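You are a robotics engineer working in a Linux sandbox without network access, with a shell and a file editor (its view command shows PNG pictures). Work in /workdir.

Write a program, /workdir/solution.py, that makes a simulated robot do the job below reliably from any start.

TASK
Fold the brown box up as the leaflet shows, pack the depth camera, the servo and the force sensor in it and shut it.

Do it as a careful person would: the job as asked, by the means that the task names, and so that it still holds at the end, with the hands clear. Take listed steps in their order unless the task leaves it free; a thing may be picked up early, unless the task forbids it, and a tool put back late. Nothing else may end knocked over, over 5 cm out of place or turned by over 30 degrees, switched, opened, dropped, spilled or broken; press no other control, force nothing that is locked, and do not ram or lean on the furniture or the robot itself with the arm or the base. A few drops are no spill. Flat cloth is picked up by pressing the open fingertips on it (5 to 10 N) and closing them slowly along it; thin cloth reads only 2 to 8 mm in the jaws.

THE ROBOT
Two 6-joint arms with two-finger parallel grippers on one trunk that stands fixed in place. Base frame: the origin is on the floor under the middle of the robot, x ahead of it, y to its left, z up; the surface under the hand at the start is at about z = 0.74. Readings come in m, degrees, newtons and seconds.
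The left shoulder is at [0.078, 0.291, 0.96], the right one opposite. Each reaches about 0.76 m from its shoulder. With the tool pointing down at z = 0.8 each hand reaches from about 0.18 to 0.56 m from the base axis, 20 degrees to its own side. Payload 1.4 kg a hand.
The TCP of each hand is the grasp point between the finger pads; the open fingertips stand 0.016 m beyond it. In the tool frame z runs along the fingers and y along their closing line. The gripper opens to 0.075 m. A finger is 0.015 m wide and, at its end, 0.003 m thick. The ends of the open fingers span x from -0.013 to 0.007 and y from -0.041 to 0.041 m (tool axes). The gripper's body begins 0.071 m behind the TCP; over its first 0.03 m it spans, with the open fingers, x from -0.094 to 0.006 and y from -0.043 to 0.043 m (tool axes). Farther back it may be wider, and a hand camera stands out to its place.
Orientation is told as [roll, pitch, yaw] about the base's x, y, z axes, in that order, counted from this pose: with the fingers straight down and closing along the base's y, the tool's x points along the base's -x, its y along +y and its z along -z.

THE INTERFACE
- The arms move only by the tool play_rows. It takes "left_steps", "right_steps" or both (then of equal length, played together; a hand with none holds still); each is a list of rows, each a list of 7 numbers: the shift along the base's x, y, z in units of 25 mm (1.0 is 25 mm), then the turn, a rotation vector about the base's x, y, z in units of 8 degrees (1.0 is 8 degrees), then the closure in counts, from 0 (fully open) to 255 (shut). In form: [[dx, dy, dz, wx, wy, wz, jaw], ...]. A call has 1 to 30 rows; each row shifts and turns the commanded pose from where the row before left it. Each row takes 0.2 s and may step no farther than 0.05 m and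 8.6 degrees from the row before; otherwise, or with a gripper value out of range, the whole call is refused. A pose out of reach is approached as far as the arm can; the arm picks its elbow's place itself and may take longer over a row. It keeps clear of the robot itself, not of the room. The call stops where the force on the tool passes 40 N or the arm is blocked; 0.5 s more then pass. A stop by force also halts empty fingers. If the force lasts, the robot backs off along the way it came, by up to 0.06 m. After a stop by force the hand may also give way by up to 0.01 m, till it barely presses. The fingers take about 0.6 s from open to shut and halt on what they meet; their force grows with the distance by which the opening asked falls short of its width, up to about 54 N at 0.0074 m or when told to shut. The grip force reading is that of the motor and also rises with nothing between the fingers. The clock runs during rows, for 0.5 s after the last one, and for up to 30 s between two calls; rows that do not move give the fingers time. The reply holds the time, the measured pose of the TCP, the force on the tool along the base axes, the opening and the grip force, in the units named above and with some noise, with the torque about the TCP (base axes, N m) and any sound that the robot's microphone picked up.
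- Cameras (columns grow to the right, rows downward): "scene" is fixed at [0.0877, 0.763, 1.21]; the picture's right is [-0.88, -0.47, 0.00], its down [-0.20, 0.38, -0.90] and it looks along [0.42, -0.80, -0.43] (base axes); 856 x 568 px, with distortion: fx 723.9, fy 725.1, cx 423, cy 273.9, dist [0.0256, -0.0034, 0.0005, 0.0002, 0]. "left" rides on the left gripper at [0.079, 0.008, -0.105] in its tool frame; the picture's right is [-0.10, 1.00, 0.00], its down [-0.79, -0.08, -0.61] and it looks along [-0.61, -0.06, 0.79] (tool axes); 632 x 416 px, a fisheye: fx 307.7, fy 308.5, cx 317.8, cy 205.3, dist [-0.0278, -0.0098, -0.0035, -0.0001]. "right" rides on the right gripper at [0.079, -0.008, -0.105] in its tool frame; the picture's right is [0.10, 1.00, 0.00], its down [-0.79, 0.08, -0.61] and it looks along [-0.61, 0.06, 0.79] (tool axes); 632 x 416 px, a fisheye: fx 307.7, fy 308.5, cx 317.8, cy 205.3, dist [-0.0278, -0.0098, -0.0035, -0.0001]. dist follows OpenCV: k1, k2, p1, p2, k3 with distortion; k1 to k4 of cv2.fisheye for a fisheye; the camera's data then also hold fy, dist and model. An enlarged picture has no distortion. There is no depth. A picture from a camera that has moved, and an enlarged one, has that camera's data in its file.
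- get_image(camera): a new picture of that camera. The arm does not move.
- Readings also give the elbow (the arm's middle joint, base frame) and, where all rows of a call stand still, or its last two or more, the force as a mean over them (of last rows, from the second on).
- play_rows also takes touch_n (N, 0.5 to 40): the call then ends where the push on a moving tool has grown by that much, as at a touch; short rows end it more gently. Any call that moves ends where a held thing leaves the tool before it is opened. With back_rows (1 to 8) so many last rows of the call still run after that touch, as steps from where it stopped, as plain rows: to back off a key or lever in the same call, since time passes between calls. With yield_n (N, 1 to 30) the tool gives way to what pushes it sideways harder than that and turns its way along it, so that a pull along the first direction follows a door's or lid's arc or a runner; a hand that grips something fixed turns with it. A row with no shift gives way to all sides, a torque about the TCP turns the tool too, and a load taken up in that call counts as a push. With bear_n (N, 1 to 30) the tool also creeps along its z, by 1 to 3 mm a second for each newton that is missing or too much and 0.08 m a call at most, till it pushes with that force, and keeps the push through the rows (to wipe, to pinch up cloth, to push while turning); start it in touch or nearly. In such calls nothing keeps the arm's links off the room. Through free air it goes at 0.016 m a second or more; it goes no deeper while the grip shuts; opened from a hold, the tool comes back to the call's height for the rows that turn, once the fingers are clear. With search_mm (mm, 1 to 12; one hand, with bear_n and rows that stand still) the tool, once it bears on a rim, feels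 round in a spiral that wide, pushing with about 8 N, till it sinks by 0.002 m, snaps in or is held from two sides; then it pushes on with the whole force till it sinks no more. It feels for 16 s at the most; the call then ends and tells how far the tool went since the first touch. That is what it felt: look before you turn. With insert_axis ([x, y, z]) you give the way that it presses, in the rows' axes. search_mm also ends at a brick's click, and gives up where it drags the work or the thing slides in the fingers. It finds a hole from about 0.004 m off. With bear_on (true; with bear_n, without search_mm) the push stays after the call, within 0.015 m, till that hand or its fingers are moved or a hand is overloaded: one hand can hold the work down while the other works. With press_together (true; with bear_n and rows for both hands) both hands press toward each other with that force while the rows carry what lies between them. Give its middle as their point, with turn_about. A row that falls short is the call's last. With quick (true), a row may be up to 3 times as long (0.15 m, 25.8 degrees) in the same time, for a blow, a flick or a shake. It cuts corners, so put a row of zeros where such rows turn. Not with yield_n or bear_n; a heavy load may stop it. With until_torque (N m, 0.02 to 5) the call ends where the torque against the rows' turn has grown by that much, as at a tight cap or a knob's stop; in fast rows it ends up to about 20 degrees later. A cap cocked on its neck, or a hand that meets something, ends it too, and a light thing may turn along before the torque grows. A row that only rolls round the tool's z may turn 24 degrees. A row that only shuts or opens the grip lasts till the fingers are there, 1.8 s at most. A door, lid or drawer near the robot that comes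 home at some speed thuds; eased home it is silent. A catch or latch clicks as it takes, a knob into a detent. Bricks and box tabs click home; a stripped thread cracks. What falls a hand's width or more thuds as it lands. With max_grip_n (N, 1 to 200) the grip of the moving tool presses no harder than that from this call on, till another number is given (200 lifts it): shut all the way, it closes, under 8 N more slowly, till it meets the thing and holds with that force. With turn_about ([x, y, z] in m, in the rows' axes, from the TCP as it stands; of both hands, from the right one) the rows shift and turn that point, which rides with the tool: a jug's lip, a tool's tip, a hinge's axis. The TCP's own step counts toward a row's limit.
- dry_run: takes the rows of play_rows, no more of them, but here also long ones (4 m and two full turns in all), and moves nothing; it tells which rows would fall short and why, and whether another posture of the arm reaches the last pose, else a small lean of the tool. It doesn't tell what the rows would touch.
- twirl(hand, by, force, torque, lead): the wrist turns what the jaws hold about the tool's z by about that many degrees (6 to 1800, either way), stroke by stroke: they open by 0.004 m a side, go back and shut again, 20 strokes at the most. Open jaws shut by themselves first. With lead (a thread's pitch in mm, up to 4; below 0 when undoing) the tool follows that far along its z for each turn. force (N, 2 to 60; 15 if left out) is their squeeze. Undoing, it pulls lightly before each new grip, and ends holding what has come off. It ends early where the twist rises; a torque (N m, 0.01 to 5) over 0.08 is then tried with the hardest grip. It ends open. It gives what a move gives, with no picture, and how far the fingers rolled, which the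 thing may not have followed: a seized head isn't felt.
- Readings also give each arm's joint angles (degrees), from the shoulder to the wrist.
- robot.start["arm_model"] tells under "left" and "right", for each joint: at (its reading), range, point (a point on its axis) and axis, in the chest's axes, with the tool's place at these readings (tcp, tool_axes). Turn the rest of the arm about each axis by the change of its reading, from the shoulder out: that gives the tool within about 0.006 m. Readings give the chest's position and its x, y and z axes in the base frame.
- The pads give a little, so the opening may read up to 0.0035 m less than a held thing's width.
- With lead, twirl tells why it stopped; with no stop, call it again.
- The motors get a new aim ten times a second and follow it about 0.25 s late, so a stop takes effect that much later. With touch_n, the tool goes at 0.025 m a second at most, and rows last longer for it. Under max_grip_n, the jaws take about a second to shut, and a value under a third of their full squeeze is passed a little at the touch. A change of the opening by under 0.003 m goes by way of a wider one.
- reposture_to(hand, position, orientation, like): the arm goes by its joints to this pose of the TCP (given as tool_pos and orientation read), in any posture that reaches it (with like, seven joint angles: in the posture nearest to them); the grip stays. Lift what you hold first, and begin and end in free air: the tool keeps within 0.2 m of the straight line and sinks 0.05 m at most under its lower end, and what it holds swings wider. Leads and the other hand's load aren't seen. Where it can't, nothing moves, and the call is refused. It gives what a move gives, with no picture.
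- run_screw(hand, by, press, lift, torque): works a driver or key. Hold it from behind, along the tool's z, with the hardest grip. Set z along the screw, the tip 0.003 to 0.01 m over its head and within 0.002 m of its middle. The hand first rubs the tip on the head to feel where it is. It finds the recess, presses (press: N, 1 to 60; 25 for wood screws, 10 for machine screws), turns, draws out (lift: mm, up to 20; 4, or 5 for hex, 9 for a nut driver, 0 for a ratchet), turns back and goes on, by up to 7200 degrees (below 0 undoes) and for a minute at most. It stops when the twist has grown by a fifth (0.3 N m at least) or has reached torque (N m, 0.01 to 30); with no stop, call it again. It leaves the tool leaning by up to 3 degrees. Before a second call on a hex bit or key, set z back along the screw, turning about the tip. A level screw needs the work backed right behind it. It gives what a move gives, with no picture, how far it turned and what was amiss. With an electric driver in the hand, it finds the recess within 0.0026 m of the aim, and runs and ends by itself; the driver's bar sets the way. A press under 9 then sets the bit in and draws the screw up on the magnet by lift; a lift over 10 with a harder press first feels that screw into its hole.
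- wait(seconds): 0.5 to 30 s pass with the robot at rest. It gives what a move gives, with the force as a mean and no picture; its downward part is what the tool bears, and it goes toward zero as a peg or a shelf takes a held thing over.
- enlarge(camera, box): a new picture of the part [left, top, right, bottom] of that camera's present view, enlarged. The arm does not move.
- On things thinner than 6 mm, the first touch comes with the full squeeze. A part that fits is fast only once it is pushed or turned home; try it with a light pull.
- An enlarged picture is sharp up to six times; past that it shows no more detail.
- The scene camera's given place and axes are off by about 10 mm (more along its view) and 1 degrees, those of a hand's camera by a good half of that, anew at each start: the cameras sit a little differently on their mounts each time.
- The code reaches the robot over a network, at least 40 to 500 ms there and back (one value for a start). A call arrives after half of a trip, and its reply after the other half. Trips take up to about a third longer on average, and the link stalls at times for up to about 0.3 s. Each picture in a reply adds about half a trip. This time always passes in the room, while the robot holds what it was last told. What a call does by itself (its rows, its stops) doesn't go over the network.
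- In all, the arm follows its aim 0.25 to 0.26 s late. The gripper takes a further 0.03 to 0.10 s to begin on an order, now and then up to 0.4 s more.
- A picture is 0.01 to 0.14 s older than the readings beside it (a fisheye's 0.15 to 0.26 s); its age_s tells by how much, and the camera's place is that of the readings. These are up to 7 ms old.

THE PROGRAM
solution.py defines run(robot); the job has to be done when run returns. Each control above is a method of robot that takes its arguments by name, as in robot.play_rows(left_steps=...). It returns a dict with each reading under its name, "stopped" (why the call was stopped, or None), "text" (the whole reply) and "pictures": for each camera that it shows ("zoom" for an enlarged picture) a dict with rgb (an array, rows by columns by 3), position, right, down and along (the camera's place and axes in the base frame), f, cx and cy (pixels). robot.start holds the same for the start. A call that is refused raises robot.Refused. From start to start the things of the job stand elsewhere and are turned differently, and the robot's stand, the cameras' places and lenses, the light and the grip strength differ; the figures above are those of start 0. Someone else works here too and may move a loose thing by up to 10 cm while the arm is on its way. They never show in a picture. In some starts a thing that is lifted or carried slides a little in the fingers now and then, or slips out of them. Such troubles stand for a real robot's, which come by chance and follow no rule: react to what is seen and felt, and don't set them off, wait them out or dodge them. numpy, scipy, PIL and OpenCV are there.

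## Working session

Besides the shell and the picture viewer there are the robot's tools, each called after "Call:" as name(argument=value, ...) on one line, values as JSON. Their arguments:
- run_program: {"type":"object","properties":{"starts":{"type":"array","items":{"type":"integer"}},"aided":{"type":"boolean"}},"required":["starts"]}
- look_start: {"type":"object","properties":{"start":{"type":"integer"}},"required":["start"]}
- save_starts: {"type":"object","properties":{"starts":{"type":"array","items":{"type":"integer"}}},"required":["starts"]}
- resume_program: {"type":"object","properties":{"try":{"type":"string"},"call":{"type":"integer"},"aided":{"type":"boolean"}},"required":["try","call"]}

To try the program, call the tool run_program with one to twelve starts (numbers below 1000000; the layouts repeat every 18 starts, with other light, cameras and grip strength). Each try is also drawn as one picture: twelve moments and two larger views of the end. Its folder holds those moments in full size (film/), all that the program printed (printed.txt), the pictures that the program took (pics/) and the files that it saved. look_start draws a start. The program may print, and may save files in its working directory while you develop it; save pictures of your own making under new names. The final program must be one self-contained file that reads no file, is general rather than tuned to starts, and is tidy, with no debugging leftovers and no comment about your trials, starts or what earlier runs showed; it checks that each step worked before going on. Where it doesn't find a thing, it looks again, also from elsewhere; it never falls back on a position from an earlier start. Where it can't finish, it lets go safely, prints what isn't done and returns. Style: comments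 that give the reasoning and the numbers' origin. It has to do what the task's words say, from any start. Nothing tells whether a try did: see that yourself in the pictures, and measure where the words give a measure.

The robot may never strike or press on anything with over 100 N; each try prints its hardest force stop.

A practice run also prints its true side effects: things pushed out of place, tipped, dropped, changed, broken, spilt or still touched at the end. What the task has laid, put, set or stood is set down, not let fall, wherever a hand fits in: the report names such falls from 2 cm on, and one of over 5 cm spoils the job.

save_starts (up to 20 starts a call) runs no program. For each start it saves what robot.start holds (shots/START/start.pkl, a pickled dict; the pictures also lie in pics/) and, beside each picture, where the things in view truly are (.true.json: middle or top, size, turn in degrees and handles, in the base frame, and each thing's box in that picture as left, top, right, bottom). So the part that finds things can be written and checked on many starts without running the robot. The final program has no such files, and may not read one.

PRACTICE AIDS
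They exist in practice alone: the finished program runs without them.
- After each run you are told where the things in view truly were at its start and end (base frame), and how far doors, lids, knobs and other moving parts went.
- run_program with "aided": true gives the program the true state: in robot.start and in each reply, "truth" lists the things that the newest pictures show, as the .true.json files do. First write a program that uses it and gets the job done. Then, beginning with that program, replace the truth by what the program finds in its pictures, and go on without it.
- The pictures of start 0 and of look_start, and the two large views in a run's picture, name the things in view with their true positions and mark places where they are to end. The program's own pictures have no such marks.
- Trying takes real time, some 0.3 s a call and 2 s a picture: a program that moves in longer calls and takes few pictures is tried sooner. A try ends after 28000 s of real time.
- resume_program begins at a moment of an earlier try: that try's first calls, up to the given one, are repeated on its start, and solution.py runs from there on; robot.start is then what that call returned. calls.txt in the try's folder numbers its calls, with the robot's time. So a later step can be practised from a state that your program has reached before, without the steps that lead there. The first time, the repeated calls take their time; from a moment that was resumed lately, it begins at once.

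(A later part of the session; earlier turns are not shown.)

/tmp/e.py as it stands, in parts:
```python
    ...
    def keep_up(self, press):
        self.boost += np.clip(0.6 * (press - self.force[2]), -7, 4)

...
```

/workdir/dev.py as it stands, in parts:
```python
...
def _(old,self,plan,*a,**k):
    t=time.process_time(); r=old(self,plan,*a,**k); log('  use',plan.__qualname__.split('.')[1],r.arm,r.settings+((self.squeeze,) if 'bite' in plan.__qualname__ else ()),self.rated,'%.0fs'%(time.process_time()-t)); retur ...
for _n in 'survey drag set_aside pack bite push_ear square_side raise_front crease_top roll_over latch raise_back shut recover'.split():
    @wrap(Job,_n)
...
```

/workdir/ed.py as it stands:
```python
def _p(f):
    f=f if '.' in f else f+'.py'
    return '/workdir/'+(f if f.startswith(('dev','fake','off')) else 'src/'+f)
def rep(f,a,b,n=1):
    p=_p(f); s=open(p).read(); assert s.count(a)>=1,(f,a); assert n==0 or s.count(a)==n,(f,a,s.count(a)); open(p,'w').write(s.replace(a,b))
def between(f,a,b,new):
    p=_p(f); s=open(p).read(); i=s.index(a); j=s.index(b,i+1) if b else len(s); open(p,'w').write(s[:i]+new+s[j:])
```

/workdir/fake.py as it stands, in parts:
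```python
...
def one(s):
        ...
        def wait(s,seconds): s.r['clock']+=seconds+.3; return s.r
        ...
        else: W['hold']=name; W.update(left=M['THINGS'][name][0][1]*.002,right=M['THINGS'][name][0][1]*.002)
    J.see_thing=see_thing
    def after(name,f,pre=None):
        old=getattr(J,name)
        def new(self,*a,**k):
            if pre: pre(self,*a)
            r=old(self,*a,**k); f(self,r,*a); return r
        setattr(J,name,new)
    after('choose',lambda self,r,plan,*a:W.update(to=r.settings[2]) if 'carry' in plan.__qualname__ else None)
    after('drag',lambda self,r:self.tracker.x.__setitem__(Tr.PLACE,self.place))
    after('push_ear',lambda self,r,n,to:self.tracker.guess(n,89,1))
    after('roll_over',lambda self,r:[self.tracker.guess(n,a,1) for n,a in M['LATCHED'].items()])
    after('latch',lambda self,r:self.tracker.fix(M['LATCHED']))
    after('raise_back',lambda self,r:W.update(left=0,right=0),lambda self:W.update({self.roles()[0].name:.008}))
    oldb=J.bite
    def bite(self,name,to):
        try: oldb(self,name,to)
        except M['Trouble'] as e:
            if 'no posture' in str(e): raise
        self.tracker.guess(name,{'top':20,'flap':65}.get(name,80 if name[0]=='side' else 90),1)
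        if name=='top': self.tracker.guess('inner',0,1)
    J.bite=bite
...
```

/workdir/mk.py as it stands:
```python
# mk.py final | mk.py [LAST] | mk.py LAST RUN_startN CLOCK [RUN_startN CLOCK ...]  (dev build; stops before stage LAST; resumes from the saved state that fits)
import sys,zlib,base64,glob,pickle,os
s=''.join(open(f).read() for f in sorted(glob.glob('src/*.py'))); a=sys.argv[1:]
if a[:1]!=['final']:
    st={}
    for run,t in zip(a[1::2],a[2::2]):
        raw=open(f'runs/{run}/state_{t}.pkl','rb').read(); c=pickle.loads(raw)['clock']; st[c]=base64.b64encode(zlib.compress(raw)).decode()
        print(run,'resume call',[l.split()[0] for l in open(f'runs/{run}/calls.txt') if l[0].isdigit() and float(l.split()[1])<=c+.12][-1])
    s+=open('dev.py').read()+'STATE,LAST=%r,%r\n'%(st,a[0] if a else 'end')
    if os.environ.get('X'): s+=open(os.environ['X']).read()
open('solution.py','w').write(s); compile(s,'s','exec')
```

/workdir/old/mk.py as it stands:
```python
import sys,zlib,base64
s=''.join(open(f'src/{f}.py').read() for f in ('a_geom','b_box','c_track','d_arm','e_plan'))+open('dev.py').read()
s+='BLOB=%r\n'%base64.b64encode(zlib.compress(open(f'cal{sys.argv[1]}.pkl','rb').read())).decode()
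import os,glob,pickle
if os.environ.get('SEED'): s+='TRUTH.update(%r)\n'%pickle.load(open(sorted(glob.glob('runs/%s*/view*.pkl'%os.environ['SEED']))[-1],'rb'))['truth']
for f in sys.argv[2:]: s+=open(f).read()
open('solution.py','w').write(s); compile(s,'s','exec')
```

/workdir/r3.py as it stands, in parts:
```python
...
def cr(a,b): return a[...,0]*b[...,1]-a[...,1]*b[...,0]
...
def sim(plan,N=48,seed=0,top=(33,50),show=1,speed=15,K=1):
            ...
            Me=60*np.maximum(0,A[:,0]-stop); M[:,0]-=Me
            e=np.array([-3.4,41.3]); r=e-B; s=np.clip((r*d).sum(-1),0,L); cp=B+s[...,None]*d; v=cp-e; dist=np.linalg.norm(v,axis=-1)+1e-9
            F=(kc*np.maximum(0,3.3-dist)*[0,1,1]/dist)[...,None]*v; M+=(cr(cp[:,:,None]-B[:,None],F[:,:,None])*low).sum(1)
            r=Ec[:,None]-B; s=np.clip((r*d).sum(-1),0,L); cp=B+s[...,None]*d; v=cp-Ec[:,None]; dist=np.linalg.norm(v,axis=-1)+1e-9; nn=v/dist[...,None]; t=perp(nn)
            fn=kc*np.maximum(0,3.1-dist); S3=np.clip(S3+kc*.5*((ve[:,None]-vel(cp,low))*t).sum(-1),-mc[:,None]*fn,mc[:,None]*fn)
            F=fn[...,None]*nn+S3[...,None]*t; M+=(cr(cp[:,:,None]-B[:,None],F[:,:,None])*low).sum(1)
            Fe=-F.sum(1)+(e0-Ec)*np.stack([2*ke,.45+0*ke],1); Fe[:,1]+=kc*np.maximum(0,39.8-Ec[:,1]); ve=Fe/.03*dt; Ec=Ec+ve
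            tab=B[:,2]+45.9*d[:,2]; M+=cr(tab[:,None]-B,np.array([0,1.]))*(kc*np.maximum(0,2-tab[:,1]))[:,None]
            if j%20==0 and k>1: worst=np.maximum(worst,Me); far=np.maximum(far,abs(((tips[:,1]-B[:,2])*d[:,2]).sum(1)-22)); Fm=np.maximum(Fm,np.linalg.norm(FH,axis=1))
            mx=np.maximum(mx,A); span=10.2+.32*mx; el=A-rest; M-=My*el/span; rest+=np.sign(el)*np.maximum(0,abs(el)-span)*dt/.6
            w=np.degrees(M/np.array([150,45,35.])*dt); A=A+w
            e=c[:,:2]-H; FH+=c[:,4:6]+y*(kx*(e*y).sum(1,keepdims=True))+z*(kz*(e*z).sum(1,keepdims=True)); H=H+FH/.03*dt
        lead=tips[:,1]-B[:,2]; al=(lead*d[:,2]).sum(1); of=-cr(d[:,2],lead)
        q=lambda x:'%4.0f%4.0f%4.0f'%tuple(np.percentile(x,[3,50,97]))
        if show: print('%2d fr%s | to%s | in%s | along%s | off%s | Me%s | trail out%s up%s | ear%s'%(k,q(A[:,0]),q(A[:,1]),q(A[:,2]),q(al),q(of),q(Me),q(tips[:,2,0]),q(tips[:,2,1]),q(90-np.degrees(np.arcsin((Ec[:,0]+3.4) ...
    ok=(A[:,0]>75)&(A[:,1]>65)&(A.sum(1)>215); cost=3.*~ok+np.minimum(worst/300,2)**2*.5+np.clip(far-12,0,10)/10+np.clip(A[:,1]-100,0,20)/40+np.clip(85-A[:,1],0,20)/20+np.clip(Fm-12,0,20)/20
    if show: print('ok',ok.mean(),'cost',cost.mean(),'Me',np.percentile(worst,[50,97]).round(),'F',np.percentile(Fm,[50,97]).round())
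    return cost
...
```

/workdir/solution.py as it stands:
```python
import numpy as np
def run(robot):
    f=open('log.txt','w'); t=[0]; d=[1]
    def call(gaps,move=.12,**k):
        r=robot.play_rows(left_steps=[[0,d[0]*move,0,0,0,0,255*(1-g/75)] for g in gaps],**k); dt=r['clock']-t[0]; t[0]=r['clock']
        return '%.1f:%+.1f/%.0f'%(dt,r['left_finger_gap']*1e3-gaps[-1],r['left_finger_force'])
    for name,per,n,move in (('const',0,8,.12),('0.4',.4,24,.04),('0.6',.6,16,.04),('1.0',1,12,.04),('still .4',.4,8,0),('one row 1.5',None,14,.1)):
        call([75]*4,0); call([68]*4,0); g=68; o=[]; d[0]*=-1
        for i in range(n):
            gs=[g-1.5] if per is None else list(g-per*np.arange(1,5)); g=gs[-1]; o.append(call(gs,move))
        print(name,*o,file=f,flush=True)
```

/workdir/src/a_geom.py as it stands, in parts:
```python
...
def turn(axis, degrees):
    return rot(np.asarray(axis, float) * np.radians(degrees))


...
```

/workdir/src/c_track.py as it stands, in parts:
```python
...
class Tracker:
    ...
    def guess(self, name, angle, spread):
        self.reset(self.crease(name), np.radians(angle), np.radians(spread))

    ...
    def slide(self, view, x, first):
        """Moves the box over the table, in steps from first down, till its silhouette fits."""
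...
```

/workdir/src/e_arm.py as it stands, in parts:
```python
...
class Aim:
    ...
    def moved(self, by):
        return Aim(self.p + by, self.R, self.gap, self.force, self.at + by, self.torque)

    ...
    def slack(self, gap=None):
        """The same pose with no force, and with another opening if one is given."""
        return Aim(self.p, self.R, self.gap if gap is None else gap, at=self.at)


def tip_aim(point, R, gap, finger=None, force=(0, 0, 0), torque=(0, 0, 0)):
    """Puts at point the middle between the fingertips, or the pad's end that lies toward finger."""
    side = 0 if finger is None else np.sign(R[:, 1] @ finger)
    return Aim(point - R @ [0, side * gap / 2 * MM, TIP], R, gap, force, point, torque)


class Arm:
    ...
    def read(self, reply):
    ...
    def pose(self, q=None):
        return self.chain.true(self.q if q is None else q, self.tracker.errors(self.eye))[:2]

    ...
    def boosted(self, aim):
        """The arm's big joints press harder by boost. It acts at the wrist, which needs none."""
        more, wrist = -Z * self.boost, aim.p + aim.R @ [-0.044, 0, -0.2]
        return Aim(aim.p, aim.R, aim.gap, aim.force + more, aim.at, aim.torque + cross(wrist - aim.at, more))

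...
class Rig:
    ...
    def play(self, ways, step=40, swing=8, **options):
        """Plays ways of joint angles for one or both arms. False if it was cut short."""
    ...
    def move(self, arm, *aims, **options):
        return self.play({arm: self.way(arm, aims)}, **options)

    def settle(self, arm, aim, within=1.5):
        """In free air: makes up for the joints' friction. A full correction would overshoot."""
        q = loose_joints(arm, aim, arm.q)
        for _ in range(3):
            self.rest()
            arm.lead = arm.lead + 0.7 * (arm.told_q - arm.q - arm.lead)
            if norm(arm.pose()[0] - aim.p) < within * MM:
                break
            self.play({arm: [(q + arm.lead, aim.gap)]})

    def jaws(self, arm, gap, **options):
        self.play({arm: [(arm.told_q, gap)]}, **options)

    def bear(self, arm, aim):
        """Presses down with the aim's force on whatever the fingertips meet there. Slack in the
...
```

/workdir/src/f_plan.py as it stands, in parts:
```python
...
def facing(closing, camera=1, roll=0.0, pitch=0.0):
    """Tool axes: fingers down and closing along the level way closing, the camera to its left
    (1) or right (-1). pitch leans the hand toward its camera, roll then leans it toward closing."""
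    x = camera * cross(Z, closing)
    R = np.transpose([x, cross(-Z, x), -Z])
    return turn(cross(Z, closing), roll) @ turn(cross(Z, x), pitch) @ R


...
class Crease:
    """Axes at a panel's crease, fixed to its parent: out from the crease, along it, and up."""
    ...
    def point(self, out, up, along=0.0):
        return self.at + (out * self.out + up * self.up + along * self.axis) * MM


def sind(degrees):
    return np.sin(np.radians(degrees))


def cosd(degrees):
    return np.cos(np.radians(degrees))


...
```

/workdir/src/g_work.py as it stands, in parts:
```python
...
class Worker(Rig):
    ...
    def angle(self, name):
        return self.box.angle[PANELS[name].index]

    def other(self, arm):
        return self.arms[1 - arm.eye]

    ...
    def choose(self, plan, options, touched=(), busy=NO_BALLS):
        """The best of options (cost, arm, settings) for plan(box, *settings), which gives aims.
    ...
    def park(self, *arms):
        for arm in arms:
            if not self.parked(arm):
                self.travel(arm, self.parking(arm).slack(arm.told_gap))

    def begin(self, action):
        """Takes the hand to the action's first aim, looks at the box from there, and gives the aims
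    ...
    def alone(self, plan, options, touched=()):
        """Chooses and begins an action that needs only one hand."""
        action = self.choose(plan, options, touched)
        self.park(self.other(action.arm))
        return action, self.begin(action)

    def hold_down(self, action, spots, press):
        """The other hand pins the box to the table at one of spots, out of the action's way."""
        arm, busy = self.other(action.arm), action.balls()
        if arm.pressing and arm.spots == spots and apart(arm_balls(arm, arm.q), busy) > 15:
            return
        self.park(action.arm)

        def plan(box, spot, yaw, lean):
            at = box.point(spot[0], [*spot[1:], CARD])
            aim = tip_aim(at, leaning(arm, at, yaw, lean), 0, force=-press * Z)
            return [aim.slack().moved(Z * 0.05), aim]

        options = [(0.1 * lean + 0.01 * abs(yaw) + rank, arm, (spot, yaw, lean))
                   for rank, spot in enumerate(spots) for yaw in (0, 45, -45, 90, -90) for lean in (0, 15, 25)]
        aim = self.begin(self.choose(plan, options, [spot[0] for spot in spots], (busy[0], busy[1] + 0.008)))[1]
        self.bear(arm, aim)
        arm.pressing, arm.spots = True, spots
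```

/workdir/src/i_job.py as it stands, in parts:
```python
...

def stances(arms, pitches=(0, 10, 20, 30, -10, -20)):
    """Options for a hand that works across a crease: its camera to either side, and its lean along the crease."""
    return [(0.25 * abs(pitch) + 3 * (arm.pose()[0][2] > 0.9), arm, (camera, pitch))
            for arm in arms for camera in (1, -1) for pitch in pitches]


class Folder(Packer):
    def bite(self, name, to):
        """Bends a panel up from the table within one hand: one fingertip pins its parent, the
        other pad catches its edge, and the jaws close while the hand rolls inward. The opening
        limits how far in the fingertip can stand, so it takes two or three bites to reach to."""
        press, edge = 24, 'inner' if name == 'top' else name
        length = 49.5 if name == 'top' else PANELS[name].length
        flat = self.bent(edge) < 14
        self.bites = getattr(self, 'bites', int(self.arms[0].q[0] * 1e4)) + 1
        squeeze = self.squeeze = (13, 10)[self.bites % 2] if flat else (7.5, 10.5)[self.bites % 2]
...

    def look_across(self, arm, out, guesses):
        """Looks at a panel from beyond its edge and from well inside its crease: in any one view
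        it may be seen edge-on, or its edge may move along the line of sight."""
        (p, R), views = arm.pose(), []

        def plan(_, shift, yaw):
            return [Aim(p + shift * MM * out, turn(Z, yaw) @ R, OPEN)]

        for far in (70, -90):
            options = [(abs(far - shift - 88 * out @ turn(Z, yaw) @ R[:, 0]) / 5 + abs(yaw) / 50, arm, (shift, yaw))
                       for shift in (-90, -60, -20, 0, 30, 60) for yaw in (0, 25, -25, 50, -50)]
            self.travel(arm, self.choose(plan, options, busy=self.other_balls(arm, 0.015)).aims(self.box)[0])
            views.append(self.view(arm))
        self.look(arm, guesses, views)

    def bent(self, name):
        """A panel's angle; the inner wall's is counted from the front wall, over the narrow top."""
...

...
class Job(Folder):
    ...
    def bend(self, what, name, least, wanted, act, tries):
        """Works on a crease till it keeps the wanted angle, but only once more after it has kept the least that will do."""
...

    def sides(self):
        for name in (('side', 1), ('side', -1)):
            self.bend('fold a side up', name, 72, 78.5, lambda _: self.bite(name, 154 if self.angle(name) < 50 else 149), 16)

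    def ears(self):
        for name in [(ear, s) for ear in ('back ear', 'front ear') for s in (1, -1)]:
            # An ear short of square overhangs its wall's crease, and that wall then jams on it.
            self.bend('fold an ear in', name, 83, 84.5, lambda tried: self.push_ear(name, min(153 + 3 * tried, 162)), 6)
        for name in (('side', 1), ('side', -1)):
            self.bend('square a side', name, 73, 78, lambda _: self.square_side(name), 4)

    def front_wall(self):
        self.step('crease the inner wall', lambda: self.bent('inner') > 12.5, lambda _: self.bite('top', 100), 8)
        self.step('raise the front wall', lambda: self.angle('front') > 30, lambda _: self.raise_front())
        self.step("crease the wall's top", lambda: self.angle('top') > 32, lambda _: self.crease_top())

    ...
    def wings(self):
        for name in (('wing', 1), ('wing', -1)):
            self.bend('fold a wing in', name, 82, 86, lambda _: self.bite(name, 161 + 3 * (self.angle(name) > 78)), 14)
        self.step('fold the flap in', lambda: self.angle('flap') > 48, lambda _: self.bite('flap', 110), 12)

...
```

```bash
cd /workdir && python3 - <<'E'
s=open('r3.py').read()
s=s.replace("    out=[];","    earw=np.zeros(N); trup=np.zeros(N); out=[];")
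s=s.replace("if j%20==0 and k>1: worst","if j%20==0 and k>1: earw=np.maximum(earw,-Ec[:,0]-3.4); trup=np.maximum(trup,(tips[:,2]*d[:,0]).sum(1)*(abs(cr(d[:,0],tips[:,2]))<4)); worst")
s=s.replace("+np.clip(Fm-12,0,20)/20","+np.clip(Fm-12,0,20)/20+np.clip(earw-3,0,15)**2/80+np.clip(trup-41,0,5)/5")
open('r3.py','w').write(s)
open('r3c.py','w').write('''from r3a import *
import pickle
def mx(x): return mk([(w[:2],w[2],w[3],*n[3:]) for w,n in zip(x.reshape(-1,4),new)]+[new[-1]])
m=np.array([[*n[0],n[1],n[2]+3*(k<4)] for k,n in enumerate(new[:-1])],float).ravel(); sd=np.tile([3,2.5,4,3.],7); g=np.random.default_rng(int(sys.argv[1]))
for it in range(10):
    X=m+sd*g.normal(size=(24,len(m))); X[0]=m; X[:,2::4]=np.clip(X[:,2::4],0,52); X[:,3::4]=np.clip(X[:,3::4],25,70)
    c=sim([mx(x) for x in X],N=24*30,K=24,seed=it+100*int(sys.argv[1]),show=0,speed=20).reshape(24,-1).mean(1); e=X[np.argsort(c)[:6]]
    m=e.mean(0); sd=.7*sd+.3*e.std(0); print(it,c[0].round(2),np.sort(c)[:3].round(2),flush=True)
print(m.reshape(-1,4).round()); sim(mx(m),N=300,seed=999,speed=12)
''')
E
(OMP_NUM_THREADS=1 python3 r3c.py 1 > /tmp/r3c.out 2>&1 &) ; cat src/a_geom.py | sed -n 1,170p
```

```text
from contextlib import suppress

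import cv2
import numpy as np
from scipy.spatial.transform import Rotation

TABLE = 0.74                      # height of the table top, as the task gives it
MM = 0.001
X, Y, Z = np.eye(3)
DOWN = np.diag([-1.0, 1.0, -1.0])  # the tool's axes at orientation [0, 0, 0]
TIP = 0.016                       # the fingertips stand this far beyond the TCP
OPEN = 75.0                       # widest opening, mm
JAW_STIFFNESS = 54 / 7.4          # N for each mm that the opening asked falls short


def rot(vec):
    """Rotation matrix of a rotation vector in radians."""
    return cv2.Rodrigues(np.asarray(vec, float))[0]


def turn(axis, degrees):
    return rot(np.asarray(axis, float) * np.radians(degrees))


def rotvec(matrix):
    return Rotation.from_matrix(matrix).as_rotvec()


def norm(vec):
    return np.linalg.norm(vec, axis=-1)


def unit(vec):
    vec = np.asarray(vec, float)
    return vec / (norm(vec)[..., None] + 1e-12)


def dot(a, b):
    return (a * b).sum(-1)


def cross(a, b):
    """np.cross without its overhead, which would dominate the kinematics."""
    a, b = np.asarray(a), np.asarray(b)
    return a[..., [1, 2, 0]] * b[..., [2, 0, 1]] - a[..., [2, 0, 1]] * b[..., [1, 2, 0]]


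def spins(axes, points):
    """Twists (6 x n: velocity of the origin, then spin) of turns about axes through points."""
    return np.hstack([cross(points, axes), axes]).T


def shifts(ways):
    """Twists (6 x n) of shifts along ways."""
    return np.hstack([ways, np.zeros_like(ways)]).T


def inside(polygon, points):
    """Which 2-D points lie in the polygon (even-odd rule)."""
    a, b = polygon, np.roll(polygon, -1, 0)
    x, y = points[..., 0, None], points[..., 1, None]
    at = a[:, 0] + (y - a[:, 1]) * (b[:, 0] - a[:, 0]) / (b[:, 1] - a[:, 1] + 1e-15)
    return (((a[:, 1] > y) != (b[:, 1] > y)) & (x < at)).sum(-1) % 2 == 1


def sample(image, pixels):
    """Bilinear values of an image at pixels (..., 2)."""
    if len(pixels) == 0:
        return np.zeros(pixels.shape[:-1] + image.shape[2:])
    flat = np.float32(pixels).reshape(len(pixels), -1, 2)
    out = cv2.remap(image, flat, None, cv2.INTER_LINEAR, borderMode=cv2.BORDER_CONSTANT)
    return out.reshape(pixels.shape[:-1] + image.shape[2:])


class Lens:
    """Maps between a camera's own axes and its pixels."""

    def __init__(self, picture):
        self.f = np.array([picture['f'], picture.get('fy', picture['f'])])
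        self.c = np.array([picture['cx'], picture['cy']])
        self.fisheye = picture.get('model') == 'fisheye'
        dist = list(picture.get('dist', [0] * 5))
        # The tangential terms of the scene camera are below a tenth of a pixel.
        self.k = dist[:4] if self.fisheye else [dist[0], dist[1], dist[4], 0]

    def stretch(self, r):
        k, s = self.k, r * r
        return 1 + s * (k[0] + s * (k[1] + s * (k[2] + s * k[3])))

    def pixels(self, points):
        side = norm(points[..., :2]) + 1e-12
        angle = np.minimum(np.arctan2(side, points[..., 2]), 1.4 if self.fisheye else 1.0)
        r = angle if self.fisheye else np.tan(angle)
        return self.c + self.f * points[..., :2] * (r * self.stretch(r) / side)[..., None]

    def rays(self, pixels):
        off = (pixels - self.c) / self.f
        seen = r = np.minimum(norm(off), 1.15)
        for _ in range(8):
            r = seen / self.stretch(r)
        angle = (r if self.fisheye else np.arctan(r))[..., None]
        return np.concatenate([unit(off) * np.sin(angle), np.cos(angle)], -1)


class Chain:
    """An arm's kinematics from robot.start['arm_model'], and a model of their errors.

    The errors are 6 joint offsets, 6 of the arm's foot, the sag of 5 joints for each metre
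    of the gripper's lever, and 6 of the camera's mount. USUAL and SPREAD are their size for
    this make of arm; their values are found anew from pictures of the blank.
    """

    JOINTS = [0, 1, 3, 4, 5, 6]    # the third of the seven readings is no joint
    USUAL = np.r_[0, 0.003, 0.003, 0, 0, 0, 0, 0, -0.002, 0.002, -0.015, 0, 0.019, 0.008, 0.04, 0.03, 0.01, [0] * 6]
    SPREAD = np.r_[0.014, 0.006, 0.006, [0.035] * 3, 0.01, 0.002, 0.003, 0.003, 0.004, 0.003,
                   0.006, 0.008, 0.02, 0.025, 0.02, [0.006] * 3, [0.009] * 3]

    def __init__(self, model, chest):
        self.at = np.radians(model['at'])[self.JOINTS]
        self.range = np.radians(model['range'])[self.JOINTS]
        self.point = np.array(model['point'])[self.JOINTS] + chest
        self.axis = unit(np.array(model['axis'])[self.JOINTS])
        self.tcp = np.array(model['tcp']) + chest
        self.axes = Rotation.from_matrix(np.array(model['tool_axes']).T).as_matrix()

    def forward(self, q):
        """TCP, tool axes, joint axes and joint points as the readings would tell them."""
        R, t, axes, points = np.eye(3), np.zeros(3), [], []
        for axis, point, angle in zip(self.axis, self.point, q - self.at):
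            axes.append(R @ axis)
            points.append(R @ point + t)
            R = R @ rot(axis * angle)
            t = points[-1] - R @ point
        return R @ self.tcp + t, R @ self.axes, np.array(axes), np.array(points)

    @staticmethod
    def levers(p, R, axes, points):
        """The lever of the gripper's weight about each joint."""
        return cross(p + R @ [-0.035, 0, -0.1] - points, axes)[:, 2]

    def true(self, q, err):
        """The same as forward, with the errors put in."""
        sag = self.levers(*self.forward(q)) * np.r_[0, err[12:17]]
        p, R, axes, points = self.forward(q + err[:6] + sag)
        foot = rot(err[9:12])
        return points[0] + foot @ (p - points[0]) + err[6:9], foot @ R, axes, points

    def solve(self, p, R, q, err=None):
        """Joint angles near q for a pose: a read one, or with err a true one. None if there are none."""
        weight = np.array([1, 1, 1, 0.2, 0.2, 0.2])
        for _ in range(40):
            p1, R1, axes, points = self.forward(q) if err is None else self.true(q, err)
            miss = np.r_[p - p1, cv2.Rodrigues(R @ R1.T)[0][:, 0]] * weight
            if np.abs(miss).max() < 2e-5:
                return q
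            J = np.hstack([cross(axes, p1 - points), axes]).T * weight[:, None]
            step = np.linalg.solve(J.T @ J + 1e-5 * np.eye(6), J.T @ miss)
            q = q + step * min(1, 0.4 / np.abs(step).max())
        return None

    def margin(self, q):
        """Degrees left to the nearest joint limit."""
        if q is None:
            return -90.0
        return np.degrees(min((q - self.range[:, 0]).min(), (self.range[:, 1] - q).min()))

    def ease(self, q):
        """The same, but a nearly straight elbow counts as a limit too: there the arm neither
        follows its command nor reckons its force well."""
        return self.margin(q) if q is None else min(self.margin(q), (np.degrees(q[2]) - 35) / 2)
```

```bash
cd /workdir && cat bt; ./bt '065*' | head -60 | cut -c1-200
```

```text
#!/usr/bin/env python3
# bt RUN [from to]: one line per bite: gap/grip/fx,fy,fz/angle per call
import sys,glob,re
lo,hi=(int(sys.argv[2]),int(sys.argv[3])) if len(sys.argv)>3 else (0,1e9)
for f in sorted(glob.glob(f'/workdir/runs/{sys.argv[1]}/log.txt')):
    print('==',f.split('/')[-2]); o=None; n=0
    for l in open(f):
        w=l.split()
        if not w[0].isdigit(): continue
        if w[1].isupper() and w[1]!='TEXT':
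            if o: print(o)
            o=' '.join(w[:4]) if w[1]=='BITE' and lo<=int(w[0])<=hi else None
        elif o and 'use bite' in l: o+=' '+w[3][0]+' '.join(w[4:8])+':'
        elif o and '. bite' in l:
            m=re.search(r'\] \[(.*?)\] g (\S+) (\S+) ?(.*)',l); F=m.group(1).split(); a=re.findall(r'=(-?\d+)',m.group(4))
            o+=' %.0f/%s'%(float(m.group(2)),m.group(3))+('(%s)'%F[2] if abs(float(F[2])-24)>4 else '')+('>'+a[0] if a else '')
        elif o and w[1]=='TEXT': o+=' STOP'
    if o: print(o)
== 065_start24
== 065_start25
124 BITE [side 1] l[-1 0 0 13]: STOP 70/1 75/0(-2)
151 BITE [side 1] l[-1 0 0 10]: 66/18 66/17>3 66/15>8 66/14>12 63/0>0 75/0(-3)
182 BITE [side 1] l[-1 0 0 13]: 68/20 68/20>3 67/18>8 67/16>13 67/14>17 64/0>4 75/0(-3)
215 BITE [side 1] l[-1 0 0 10]: 67/18 67/17>7 67/16>11 66/14>16 66/12>20 65/9>24 64/13>28 64/10>32 62/6>36 60/6>40 58/6>43 56/6>46 54/6>48 75/0(-2)>24
262 BITE [side 1] l[-1 0 0 7.5]: 70/12 69/8>28 68/10>34 68/4>39 65/5>43 63/5>48 62/6>51 59/2>57 55/0>66 53/0>68 31/0>100 17/4>130 16/3>134 16/3 75/0(-2)>80
315 BITE [side -1] l[1 0 -45 10]: 65/7 63/9 61/12 61/12 61/11>6 60/18>10 60/16>14 60/14>17 59/13>21 55/0>4 75/0(-2)
354 BITE [side -1] l[1 0 -45 13]: 66/7 64/13 63/12>6 63/15>10 63/15>14 61/15>19 61/13>22 60/11>26 57/3>28 57/8>32 55/7>35 53/7>38 52/6>40 50/6>43 75/0(-3)>20
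400 BITE [side -1] l[1 0 -45 10.5]: 70/11 69/14>24 68/9>30 67/11>34 66/10>39 64/5>43 62/5>28 58/0>20 56/0 53/0 51/0 49/0 46/0 75/0(-3)
442 BITE [side -1] l[1 0 -45 7.5]: 70/11 69/9>24 68/4>30 67/10>35 66/10>21 65/11>24 64/9>27 62/8>31 58/0>22 56/0 53/0 50/0 48/0 75/0(-2)
487 BITE [side -1] l[1 0 -45 10.5]: 68/6 68/14>23 67/11>27 67/12>32 66/12>36 64/6>41 59/0>21 57/0 55/0 53/0 51/0 48/0 46/0 74/0(-2)
540 BITE [side -1] l[1 0 -45 7.5]: 69/11 69/8>25 69/15>23 66/6>27 66/4>30 64/9>34 63/8>39 60/8>42 60/4>45 58/5>49 56/7>51 54/5>54 53/4>58 75/0(-2)>30
586 BITE [side -1] l[1 0 -45 10.5]: 68/4>35 67/4>40 64/0>44 63/0>48 60/0>54 57/3>61 38/0>88 28/3>106 27/4>113 24/2>123 22/0>125 20/0>129 17/0>134 17/0 74/0(-2)>80
641 BITE [side -1] l[1 0 -45 7.5]: 55/1 52/1>83 50/2>92 49/6>99 49/3>103 47/2>114 46/0 45/0>120 42/0>126 41/0>128 40/0 35/4>138 32/5 29/5>142 29/4 75/0(-3)>84
925 BITE top 100 l[1 10 -18 10]: 67/13 66/13 66/12>4 66/11>6 65/15>8 65/13>10 61/0>1 75/0(-3)
966 BITE top 100 l[1 10 -18 13]: 66/11 64/12 64/11>2 63/15>4 63/14>6 62/13>8 60/11>10 60/10>12 58/10>13 58/8>15 56/7>18 55/7>20 53/7 51/6 75/0(-2)>8
1015 BITE top 100 l[1 10 -18 10]: 66/11 64/11 61/12 61/11>10 59/12>11 58/11>14 58/9>16 57/9>18 57/8>20 55/8>21 54/8>23 52/8 52/6>21 50/7>24 48/7>26 75/0(-2)>9
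1275 BITE [wing 1] r[1 10 0 13]: 66/8 63/10 60/12 59/11>5 59/10>10 59/15>15 58/13>20 56/10>24 55/9>28 53/8>32 52/8>35 50/6>38 48/6>41 46/5>43 43/5>46 75/0(-2)>22
1327 BITE [wing 1] r[1 10 0 10.5]: 69/10 68/7>27 67/9>29 66/11>34 64/7>39 61/1>34 56/0>22 54/0 56/0 24/0 22/0 23/0 13/0 14/0 75/0(-3)
1378 BITE [wing 1] r[1 10 0 7.5]: 70/12 69/7>27 68/9>33 67/3>38 64/3>44 62/3>49 59/7>54 57/6>60 54/2>66 26/0(18)>108 24/0>118 19/0>134 15/0>145 15/0 75/0(-3)>86
1428 BITE [wing 1] r[1 10 0 10.5]: 41/5(18)>88 41/4>93 40/2>97 40/0>100 39/0>105 37/0>115 36/0>120 33/0>127 30/0>133 28/0>139 23/0>147 20/0>153 14/0>162 14/0 75/0(-3)>97
1483 BITE [wing -1] r[1 0 18 13]: 67/14 67/14>6 67/15>11 66/19>17 65/15>23 64/11>28 61/7>32 58/0>12 74/0(-3)
1526 BITE [wing -1] r[1 0 18 10]: 65/3 64/15 64/13>16 62/10>23 61/7>28 60/11>34 58/10>39 56/6>44 54/4>48 52/5>52 50/4>55 47/6>58 45/5>60 42/4>63 75/0(-2)>34
1578 BITE [wing -1] r[1 0 18 7.5]: 68/1 66/10 63/2>41 62/6 56/6>56 43/1>78 37/0>90 36/0>95 33/0>100 30/0>108 28/0>112 25/0>120 22/0>130 17/0>145 17/0 75/0(-2)>86
1637 BITE [wing -1] r[1 0 18 10.5]: 40/1 38/5 40/0 40/0>91 40/0>94 37/0>101 37/0>103 35/0>111 33/0>118 30/0>127 27/0>134 24/0>141 19/0>152 14/0>161 14/0 75/0(-2)>96
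1701 BITE flap 110 r[-1 0 0 13]: 66/14 66/14>4 66/12>10 66/10>15 65/18>20 64/15>25 63/10>31 58/0>10 75/0(-2)
1738 BITE flap 110 r[-1 0 0 10]: 68/14 68/12>14 66/12>20 65/8>26 62/8>31 62/13>36 61/7>41 59/6>45 56/3>50 54/8>53 52/4>57 49/4>60 46/5>62 75/0(-3)>34
1784 BITE flap 110 r[-1 0 0 7.5]: 68/4>40 66/2>44 64/0>51 61/0>58 44/1>88 41/0>96 40/0>100 40/0>102 40/0>104 38/0>108 38/0 38/0 36/0>115 36/0 74/0(-3)>68
== 065_start26
214 BITE [side 1] l[-1 0 0 13]: 66/14 66/14>3 66/12>8 66/10>12 65/16>16 63/11>20 60/0>5 75/0(-2)
260 BITE [side 1] l[-1 0 0 10]: 67/14 67/13>8 66/11>14 66/9>17 65/15>21 65/12>26 62/9>29 62/5>33 60/7>37 58/9>40 57/5>44 55/6>46 53/8>49 75/0(-1)>25
313 BITE [side 1] l[-1 0 0 7.5]: 69/7 68/14>27 68/10>31 66/9>35 65/4>40 63/2>36 61/7>26 60/9>28 55/0>24 53/0 51/0 28/0 14/0 14/0 75/0(-3)
370 BITE [side 1] l[-1 0 0 10.5]: 69/8 68/5>28 67/9>33 66/11>37 63/9>42 62/10>47 61/3>51 58/8>56 55/1>62 53/0>60 51/4>56 43/7>51 43/6>54 75/0(-3)>31
425 BITE [side 1] l[-1 0 0 7.5]: 69/6>37 67/2>40 65/0>45 62/2>51 61/1>54 58/2>60 33/0(18)>94 27/2>107 26/0>110 24/3>122 22/0>125 19/0>131 17/6>136 17/5 75/0(-2)>81
485 BITE [side -1] l[1 0 -45 10]: 66/13 66/13>4 66/11>9 65/16>13 65/14>17 65/12>21 64/15>26 64/11>30 62/9>34 58/0>13 74/0(-3)
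535 BITE [side -1] l[1 0 -45 7.5]: 68/3 67/2>16 67/11>19 66/8>23 63/0>14 60/0 59/0 58/0 56/0 54/0 52/0 50/0 47/0 75/0(-2)
593 BITE [side -1] l[1 10 -45 10.5]: 68/4 68/11>16 68/9>22 66/10>18 65/10>22 64/9>26 62/9>29 58/0>13 56/0 55/0 53/0 50/0 48/0 75/0(-2)
649 BITE [side -1] l[1 10 -45 7.5]: 68/2 67/6>16 67/14 67/11>20 66/10>26 65/7>29 61/0>14 60/0 58/0 56/0 54/0 52/0 49/0 75/0(-1)
706 BITE [side -1] l[1 10 -45 10.5]: 68/1 65/4 65/11>15 65/9>19 63/10>24 63/6>28 61/7>32 60/8>36 58/8>39 56/7>41 54/7>44 52/7>46 50/6>48 48/8>50 75/0(-3)>26
765 BITE [side -1] l[1 10 -45 7.5]: 68/4 68/11>28 66/9>33 66/4>38 63/1>33 62/8>29 60/9 58/9>31 54/0>27 30/0 20/0 17/0 14/0 14/0 75/0(-3)
829 BITE [side -1] l[1 0 -45 10.5]: 68/0 66/8 64/8>29 63/5 61/9 60/10 58/9>32 57/8>35 54/9>27 37/0 22/0 19/0 20/0 17/0 15/0 75/0(-2)
899 BITE [side -1] l[1 10 -45 7.5]: 68/4 67/7>31 66/8>37 64/8>41 63/2>46 61/7>51 59/6>55 57/5>59 56/4>64 27/0>102 20/0>113 18/0>119 16/0>125 16/0 75/0(-3)>74
965 BITE [side -1] l[1 0 -45 10.5]: 59/0 55/1>76 49/0>87 48/0>91 47/0>96 47/0>98 46/0>102 44/0>108 43/0>113 40/0>120 38/0>126 35/0>130 32/2>137 29/4>139 29/2 75/0(-3)>83
1458 BITE top 100 l[1 10 -18 13]: 67/13 66/17 66/15>4 66/14>6 65/16>8 65/14>10 64/10>12 63/9>14 61/10>16 59/9>18 56/0>3 75/0(-3)
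1515 BITE top 100 l[1 10 -18 10]: 67/15 67/14>5 67/13>7 66/16>9 66/14>11 65/12>14 64/11>16 64/8>18 60/0>4 74/0(-3)
1559 BITE top 100 l[1 10 -18 13]: 66/10 62/8 61/13 61/11 59/14>7 59/13>9 59/12>11 56/12>13 56/10>15 54/11>16 54/9 52/9>16 51/9 49/9 48/9>21 75/0(-2)>7
== 065_start27
203 BITE [side 1] l[-1 0 0 10]: 66/7 63/13 63/11>3 63/10>9 63/16>12 62/13>17 62/11>20 61/15>24 60/9>28 58/9>31 55/0>11 75/0(-2)
255 BITE [side 1] l[-1 0 0 13]: 66/12 66/11>14 65/9>19 64/14>23 62/8>27 61/14>32 60/10>36 58/9>39 56/8>42 54/8>46 52/7>48 50/7>51 49/6>53 75/0(-3)>28
308 BITE [side 1] l[-1 0 0 10.5]: 69/9>29 67/8>34 66/5 64/5>31 62/8 61/6 58/7 56/9>29 56/7>31 56/5>34 52/5>36 47/5>35 20/0>28 16/0 75/0(-3)
371 BITE [side 1] l[-1 0 0 7.5]: 68/5 68/12 67/13>35 66/8>39 STOP 64/3(4)>36 75/0(-2)
406 BITE [side 1] l[-1 0 0 10.5]: 69/10 68/4>34 66/8 65/7 STOP 63/5(6)>30 75/0(-3)
442 BITE [side 1] l[-1 0 0 7.5]: 68/7 68/13 67/8>34 66/9 64/8>35 62/8>39 61/6>35 58/4>30 55/6>33 55/5>36 52/8>38 52/5>41 48/6 75/0(-2)>28
498 BITE [side 1] l[-1 0 0 10.5]: 68/5 68/11>30 66/10>35 65/7>40 62/4>39 60/7>34 58/2>31 56/8 56/6>34 53/7>36 53/5>38 50/7>40 50/5>43 75/0(-3)>28
553 BITE [side 1] l[-1 0 45 7.5]: 67/1 67/14 66/9>32 64/3>40 62/4 60/4>37 58/6>33 57/6>31 55/5 54/5>33 54/3>36 54/5>39 53/4>42 53/5>46 75/0(-2)>28
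611 BITE [side 1] l[-1 0 45 10.5]: 69/7 68/9>31 67/9 65/12 64/8>34 62/9>29 60/8>31 57/8>34 56/6>37 52/7>38 52/5>41 48/8 48/6>44 75/0(-2)>28
665 BITE [side 1] l[-1 0 45 7.5]: 69/9 68/6>31 67/7>34 65/5 64/8 62/6 60/7 58/6 58/5>34 57/3>37 57/3>41 56/2>44 55/3>48 75/0(-2)>28
720 BITE [side 1] l[-1 0 45 10.5]: 69/5 68/13>31 66/12>36 65/9>40 63/7>45 61/4>43 59/5>39 57/6>42 54/8>45 54/5>48 51/6>49 48/7 47/6>52 75/0(-2)>28
775 BITE [side 1] l[-1 0 45 7.5]: 69/4 68/13>31 67/6>36 66/6>34 63/4>31 62/9 60/4 58/8 57/6>34 55/8>36 54/6>39 51/7>41 51/5>43 75/0(-2)>28Traceback (most recent call last):
  File "/workdir/./bt", line 11, in <module>
    if o: print(o)
          ~~~~~^^^
BrokenPipeError: [Errno 32] Broken pipe
```

```bash
cd /workdir && cp -r src old/src_ctx10 && python3 - <<'E'
from ed import *
between('i_job','    def bite(self, name, to):','    def look_across','''    def bite(self, name, to=None):
        """Bends a panel within one hand: one fingertip pins its parent, the other pad catches its
        edge, and the jaws close while the hand rolls inward. A flat panel is lifted by friction, as far
        as the hand can roll. One that stands up already is folded over by the squeeze, to the angle given."""
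        press, edge, flat = 24, 'inner' if name == 'top' else name, to is None
        length = 49.5 if name == 'top' else PANELS[name].length
        start, roll = -2.8 * flat, 29        # at first the outer tip is a good card's thickness lower

        def inside_by():
            return min(OPEN - 6 - length * cosd(self.bent(edge)), length + 2)

        def plan(box, camera, pitch, along):
            crease, low = Crease(box, name), 1.5 + 6 * sind(abs(pitch))
            return [tip_aim(crease.point(-inside_by(), up, along), facing(crease.out, camera, -by, pitch), gap, -crease.out, -force * Z)
                    for up, by, gap, force in ((max(25, 12 + length * sind(self.bent(edge))), start, OPEN, 0),
                                               (low, start, OPEN, press), (low, roll, 60, press))]

        room = 45 if name[0] == 'side' else 18
        # A finger that leans along the crease would reach a flat panel's edge only with its corner.
        options = [(cost + 0.02 * abs(along) + flat * max(0, abs(stance[1]) - 8), arm, (*stance, along))
                   for cost, arm, stance in stances(self.arms) for along in {0, room, -room}]
        action, (_, down, _) = self.alone(plan, options, carried_by(name))
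        arm, crease, before, reach = action.arm, Crease(self.box, name), self.bent(edge), inside_by()
        self.bear(arm, down)
        # The links flex under the press, unseen by the readings: so the roll is counted from the pose as now read.
        landed = arm.pose()[1]

        def pinning(by, gap, force=press):
            # The squeeze draws the inner fingertip toward the crease; the arm takes some of that over.
            return arm.boosted(tip_aim(arm.tip(-crease.out), turn(crease.axis, by - start) @ landed, gap, -crease.out,
                                       -force * (Z + np.interp(by, [start, 8], [0, 0.12]) * crease.out)))

        def chord(by):
            """The opening at which the outer pad stays on the panel's edge."""
            return reach * cosd(by) + np.sqrt(length ** 2 - (length * sind(before) + reach * sind(by)) ** 2)

        def span(by):
            """The opening at which the outer pad lies on the panel, folded as far as goes with this roll."""
            fold = 80 + (to - 80) * by / roll
            return (CARD / 2 * (1 + cosd(fold)) + reach * sind(fold)) / sind(fold - by)

        # The jaws close slowly, or their jolt would stop the call.
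        for gap in chord(0) - np.array([5, 8, 11] if flat else [1.5, 4.5]):
            going = self.play({arm: [(arm.told_q, now) for now in np.arange(gap, arm.told_gap, 1.2)[::-1]]}, max_grip_n=200)
            if arm.grip > (12 if flat else 1.5) or not going:
                break
        # The roll goes in short calls, so that press and squeeze can be kept up between them.
        rolled = start
        for rolls in np.linspace(start, roll, 49)[1:].reshape(12, -1):
            # The jaws close a little faster than the chord shrinks, for a squeeze of about 13 N:
            # that is as much as the inner fingertip can bear, and slides it by a few millimetres only.
            tighter = np.clip(0.5 + 0.7 * (13 - arm.grip) / JAW_STIFFNESS, 0, 0.95) * np.linspace(0.25, 1, 4)
            gaps = arm.told_gap + chord(rolls) - chord(rolled) - tighter if flat else span(rolls)
            aims = [pinning(by, max(now, arm.gap - 3)) for by, now in zip(rolls, gaps)]
            going = going and self.play({arm: [(q, now) for (q, _), now in zip(self.way(arm, aims), gaps)]},
                                        max_grip_n=200 if flat else 7) and (arm.grip > 1 or not flat)
            rolled = rolls[-1]
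            arm.keep_up(press)
            if not going:
                break
        self.wait(3 if going else 0.5)
        if going and not flat and arm.gap < reach * cosd(roll) + length / 3:
            self.jaws(arm, span(roll), max_grip_n=16)
            self.wait(4)
        arm.boost = 0
        back = [pinning(rolled, np.clip(arm.gap + 4, 55, OPEN), 13), pinning(rolled / 2, OPEN, 8), pinning(0, OPEN, 0)]
        self.leave(arm, *[aim if going else aim.slack() for aim in back], back[-1].moved(Z * 0.075))
        guesses = [('top', 12, 3), ('inner', 4, 10)] if name == 'top' else [(name, before + 15, 25)]
        # A side that is folded right over levers its ears back against the flat walls.
        guesses += [(ear, self.angle(ear) - 2, 6) for ear in carried_by(name)[1:] if not flat]
        self.look_across(arm, crease.out, guesses)

    def lift(self, name, to):
        """Stands up a panel whose edge is off the table. The jaws close in jerks, which would let a slanting
        edge slip. So one pad follows the edge's arc, held to it by the soft arm, while the other hand pins the parent."""
        panel = PANELS[name]

        def plan(box, camera, pitch, along, lean):
            crease, low = Crease(box, name), 2.5 + 6 * sind(abs(pitch))

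            def at(angle, clear=0, push=0.0):
                out, up = panel.length * ray(angle)
                under = min(11, up - low)
                return tip_aim(crease.point(out + 1 + clear - under * sind(lean), up - under, along),
                               facing(crease.out, camera, lean, pitch), np.clip(out + 20, 32, 62), crease.out, -push * crease.out)

            # A crease yields to about 4.5 N square to its panel, and friction lets a pad push 20 degrees aslant.
            beside = at(crease.angle, 8)
            return [beside.moved(Z * 0.04), beside,
                    *[at(angle, 0, 5.5 / sind(min(90, angle + lean + 20))) for angle in np.linspace(crease.angle, to, 10)],
                    at(80, 2), at(62, 6), at(62, 6).moved(Z * 0.05)]

        room = 30 if name[0] == 'side' else 15
        action = self.choose(plan, [(cost + 0.03 * abs(along) + 0.15 * (20 - lean), arm, (*stance, along, lean))
                                    for cost, arm, stance in stances(self.arms, (0, 10, -10))
                                    for along in (0, room, -room) for lean in (0, 10, 20)], carried_by(name))
        # The pinning hand stands in line with the push and leans against it, or the blank would spin or slide.
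        line = panel.at / MM + action.settings[2] * panel.axis
        parent = list(PANELS)[panel.parent.index]
        self.hold_down(action, [(parent, *(line - behind * panel.out + aside * panel.axis)[:2]) for aside in (0, 25, -25)
                                for behind in ((95,) if name == 'flap' else (125, 100, 145))], 25, 3.5 * Crease(self.box, name).out)
        arm, aims = action.arm, self.begin(action)
        self.move(arm, aims[1], step=12)
        self.settle(arm, aims[1])
        self.move(arm, *aims[2:-3], step=4)
        self.wait(4)
        self.leave(arm, *aims[-3:])
        self.park(self.other(arm))
        self.look_across(arm, Crease(self.box, name).out, [(name, 45, 25)])

''')
rep('i_job','''def stances(''','''def carried_by(name):
    """A panel and those that hang on it."""
    return [other for other, panel in PANELS.items() if PANELS[name].index in panel.line]


def stances(''')
between('i_job','    def sides(self):','    def ears','''    def fold_up(self, name, to):
        """The next move that takes a panel from the table toward being folded to an angle."""
        if PANELS[name].length * sind(self.angle(name)) < 6.5:
            self.bite(name)
        elif self.angle(name) < 38:
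            self.lift(name, 106)
        else:
            self.bite(name, to)

    def sides(self):
        for name in (('side', 1), ('side', -1)):
            self.bend('fold a side up', name, 72, 80, lambda _: self.fold_up(name, 150), 14)

''')
rep('i_job',"self.bite('top', 100)","self.bite('top')")
rep('i_job',"self.bite(name, 161 + 3 * (self.angle(name) > 78))","self.fold_up(name, 156 + 6 * (self.angle(name) > 78))")
rep('i_job',"lambda: self.angle('flap') > 48, lambda _: self.bite('flap', 110)","lambda: self.angle('flap') > 54, lambda _: self.fold_up('flap', 108)")
rep('e_arm','''    def settle(self''','''    def leave(self, arm, *aims):
        """Takes a hand away from the work. If that is stopped, it goes on from there, or it would drag the box."""
        if not self.move(arm, *aims, step=12):
            self.move(arm, Aim(*arm.pose(), aims[-1].gap), aims[-1], step=12)

    def settle(self''')
rep('g_work','def hold_down(self, action, spots, press):','def hold_down(self, action, spots, press, lean_on=0):')
rep('g_work','0, force=-press * Z)','0, force=lean_on - press * Z)')
rep('dev',"r.settings+((self.squeeze,) if 'bite' in plan.__qualname__ else ())","r.settings")
rep('dev',"pack bite push_ear","pack bite lift push_ear")
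between('fake',"    def bite(self,name,to):","        if name=='top'","""    after('lift',lambda self,r,n,to:self.tracker.guess(n,60,1))
    def bite(self,name,to=None):
        try: oldb(self,name,*[to]*(to is not None))
        except M['Trouble'] as e:
            if 'no posture' in str(e): raise
        self.tracker.guess(name,20 if to is None else {'flap':65}.get(name,81 if name[0]=='side' else 90),1)
""")
s=open('ct').read().replace('(BITE|PUSH','(BITE|LIFT|PUSH').replace("out.append(',' if name==last and m else ' '+name+':'*bool(m));","out.append((',' if name==last and m else ' '+name+':'*bool(m))+'L'*(w[1]=='LIFT'));"); open('ct','w').write(s)
E
python3 mk.py && (python3 fake.py 6 8 11 & python3 fake.py 0 3 12; wait); grep -E "LIFT|use (lift|hold_down)" runs/fk_6/log.txt | head -30; cat /tmp/r3c.out
```

```text
6 clock 70 cpu 40 LIMIT 0 TRUNK 0 aside 0   70 TROUBLE lift OutOfReach('no posture reaches the work') [hold_down new choose]   70 EXC fold a side up Trouble('it did not work') [run:2225 sides:2091 bend:2054 step:2043]
0 clock 1131 cpu 48 LIMIT 0 TRUNK 17 aside 0  138 TROUBLE bite OutOfReach('the left arm cannot reach its place') [way]
3 clock 67 cpu 34 LIMIT 0 TRUNK 0 aside 0   67 TROUBLE lift OutOfReach('no posture reaches the work') [hold_down new choose]   67 EXC fold a side up Trouble('it did not work') [run:2225 sides:2091 bend:2054 step:2043]
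8 clock 667 cpu 62 LIMIT 0 TRUNK 4 aside 2  175 TROUBLE bite OutOfReach('the left arm cannot reach its place') [way]  667 EXC fold a wing in Trouble('it did not work') [run:2225 wings:2112 bend:2054 step:2043]
12 clock 109 cpu 45 LIMIT 0 TRUNK 0 aside 2  109 TROUBLE lift OutOfReach('no posture reaches the work') [hold_down new choose]  109 EXC fold a side up Trouble('it did not work') [run:2225 sides:2091 bend:2054 step:2043]
11 clock 214 cpu 31 LIMIT 0 TRUNK 13 aside 1  214 TROUBLE lift OutOfReach('no posture reaches the work') [hold_down new choose]  214 EXC fold a side up Trouble('it did not work') [run:2225 sides:2091 bend:2054 step:2043]
  64 LIFT [side 1] 106
  64   use lift left [-1 0 0 10] [1.5 36.7 44.6] 0s
  70 LIFT [side 1] 106
  70   use lift left [-1 0 0 10] [4.5 36.7 44.6] 0s
  70 LIFT [side 1] 106
  70   use lift left [-1 0 0 10] [4.5 36.7 44.6] 0s
  70 LIFT [side 1] 106
  70   use lift left [-1 0 0 10] [4.5 36.7 44.6] 0s
  70 LIFT [side 1] 106
  70   use lift left [-1 0 0 10] [4.5 36.7 44.6] 0s
  70 LIFT [side 1] 106
  70   use lift left [-1 0 0 10] [4.5 36.7 44.6] 0s
  70 LIFT [side 1] 106
  70   use lift left [-1 0 0 10] [4.5 36.7 44.6] 0s
  70 LIFT [side 1] 106
  70   use lift left [-1 0 0 10] [4.5 36.7 44.6] 0s
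  70 LIFT [side 1] 106
  70   use lift left [-1 0 0 10] [4.5 36.7 44.6] 0s
  70 LIFT [side 1] 106
  70   use lift left [-1 0 0 10] [4.5 36.7 44.6] 0s
  70 LIFT [side 1] 106
  70   use lift left [-1 0 0 10] [4.5 36.7 44.6] 0s
  70 LIFT [side 1] 106
  70   use lift left [-1 0 0 10] [4.5 36.7 44.6] 0s
  70 LIFT [side 1] 106
  70   use lift left [-1 0 0 10] [4.5 36.7 44.6] 0s
0 0.29 [0.24 0.29 0.3 ]
1 0.26 [0.26 0.3  0.36]
```

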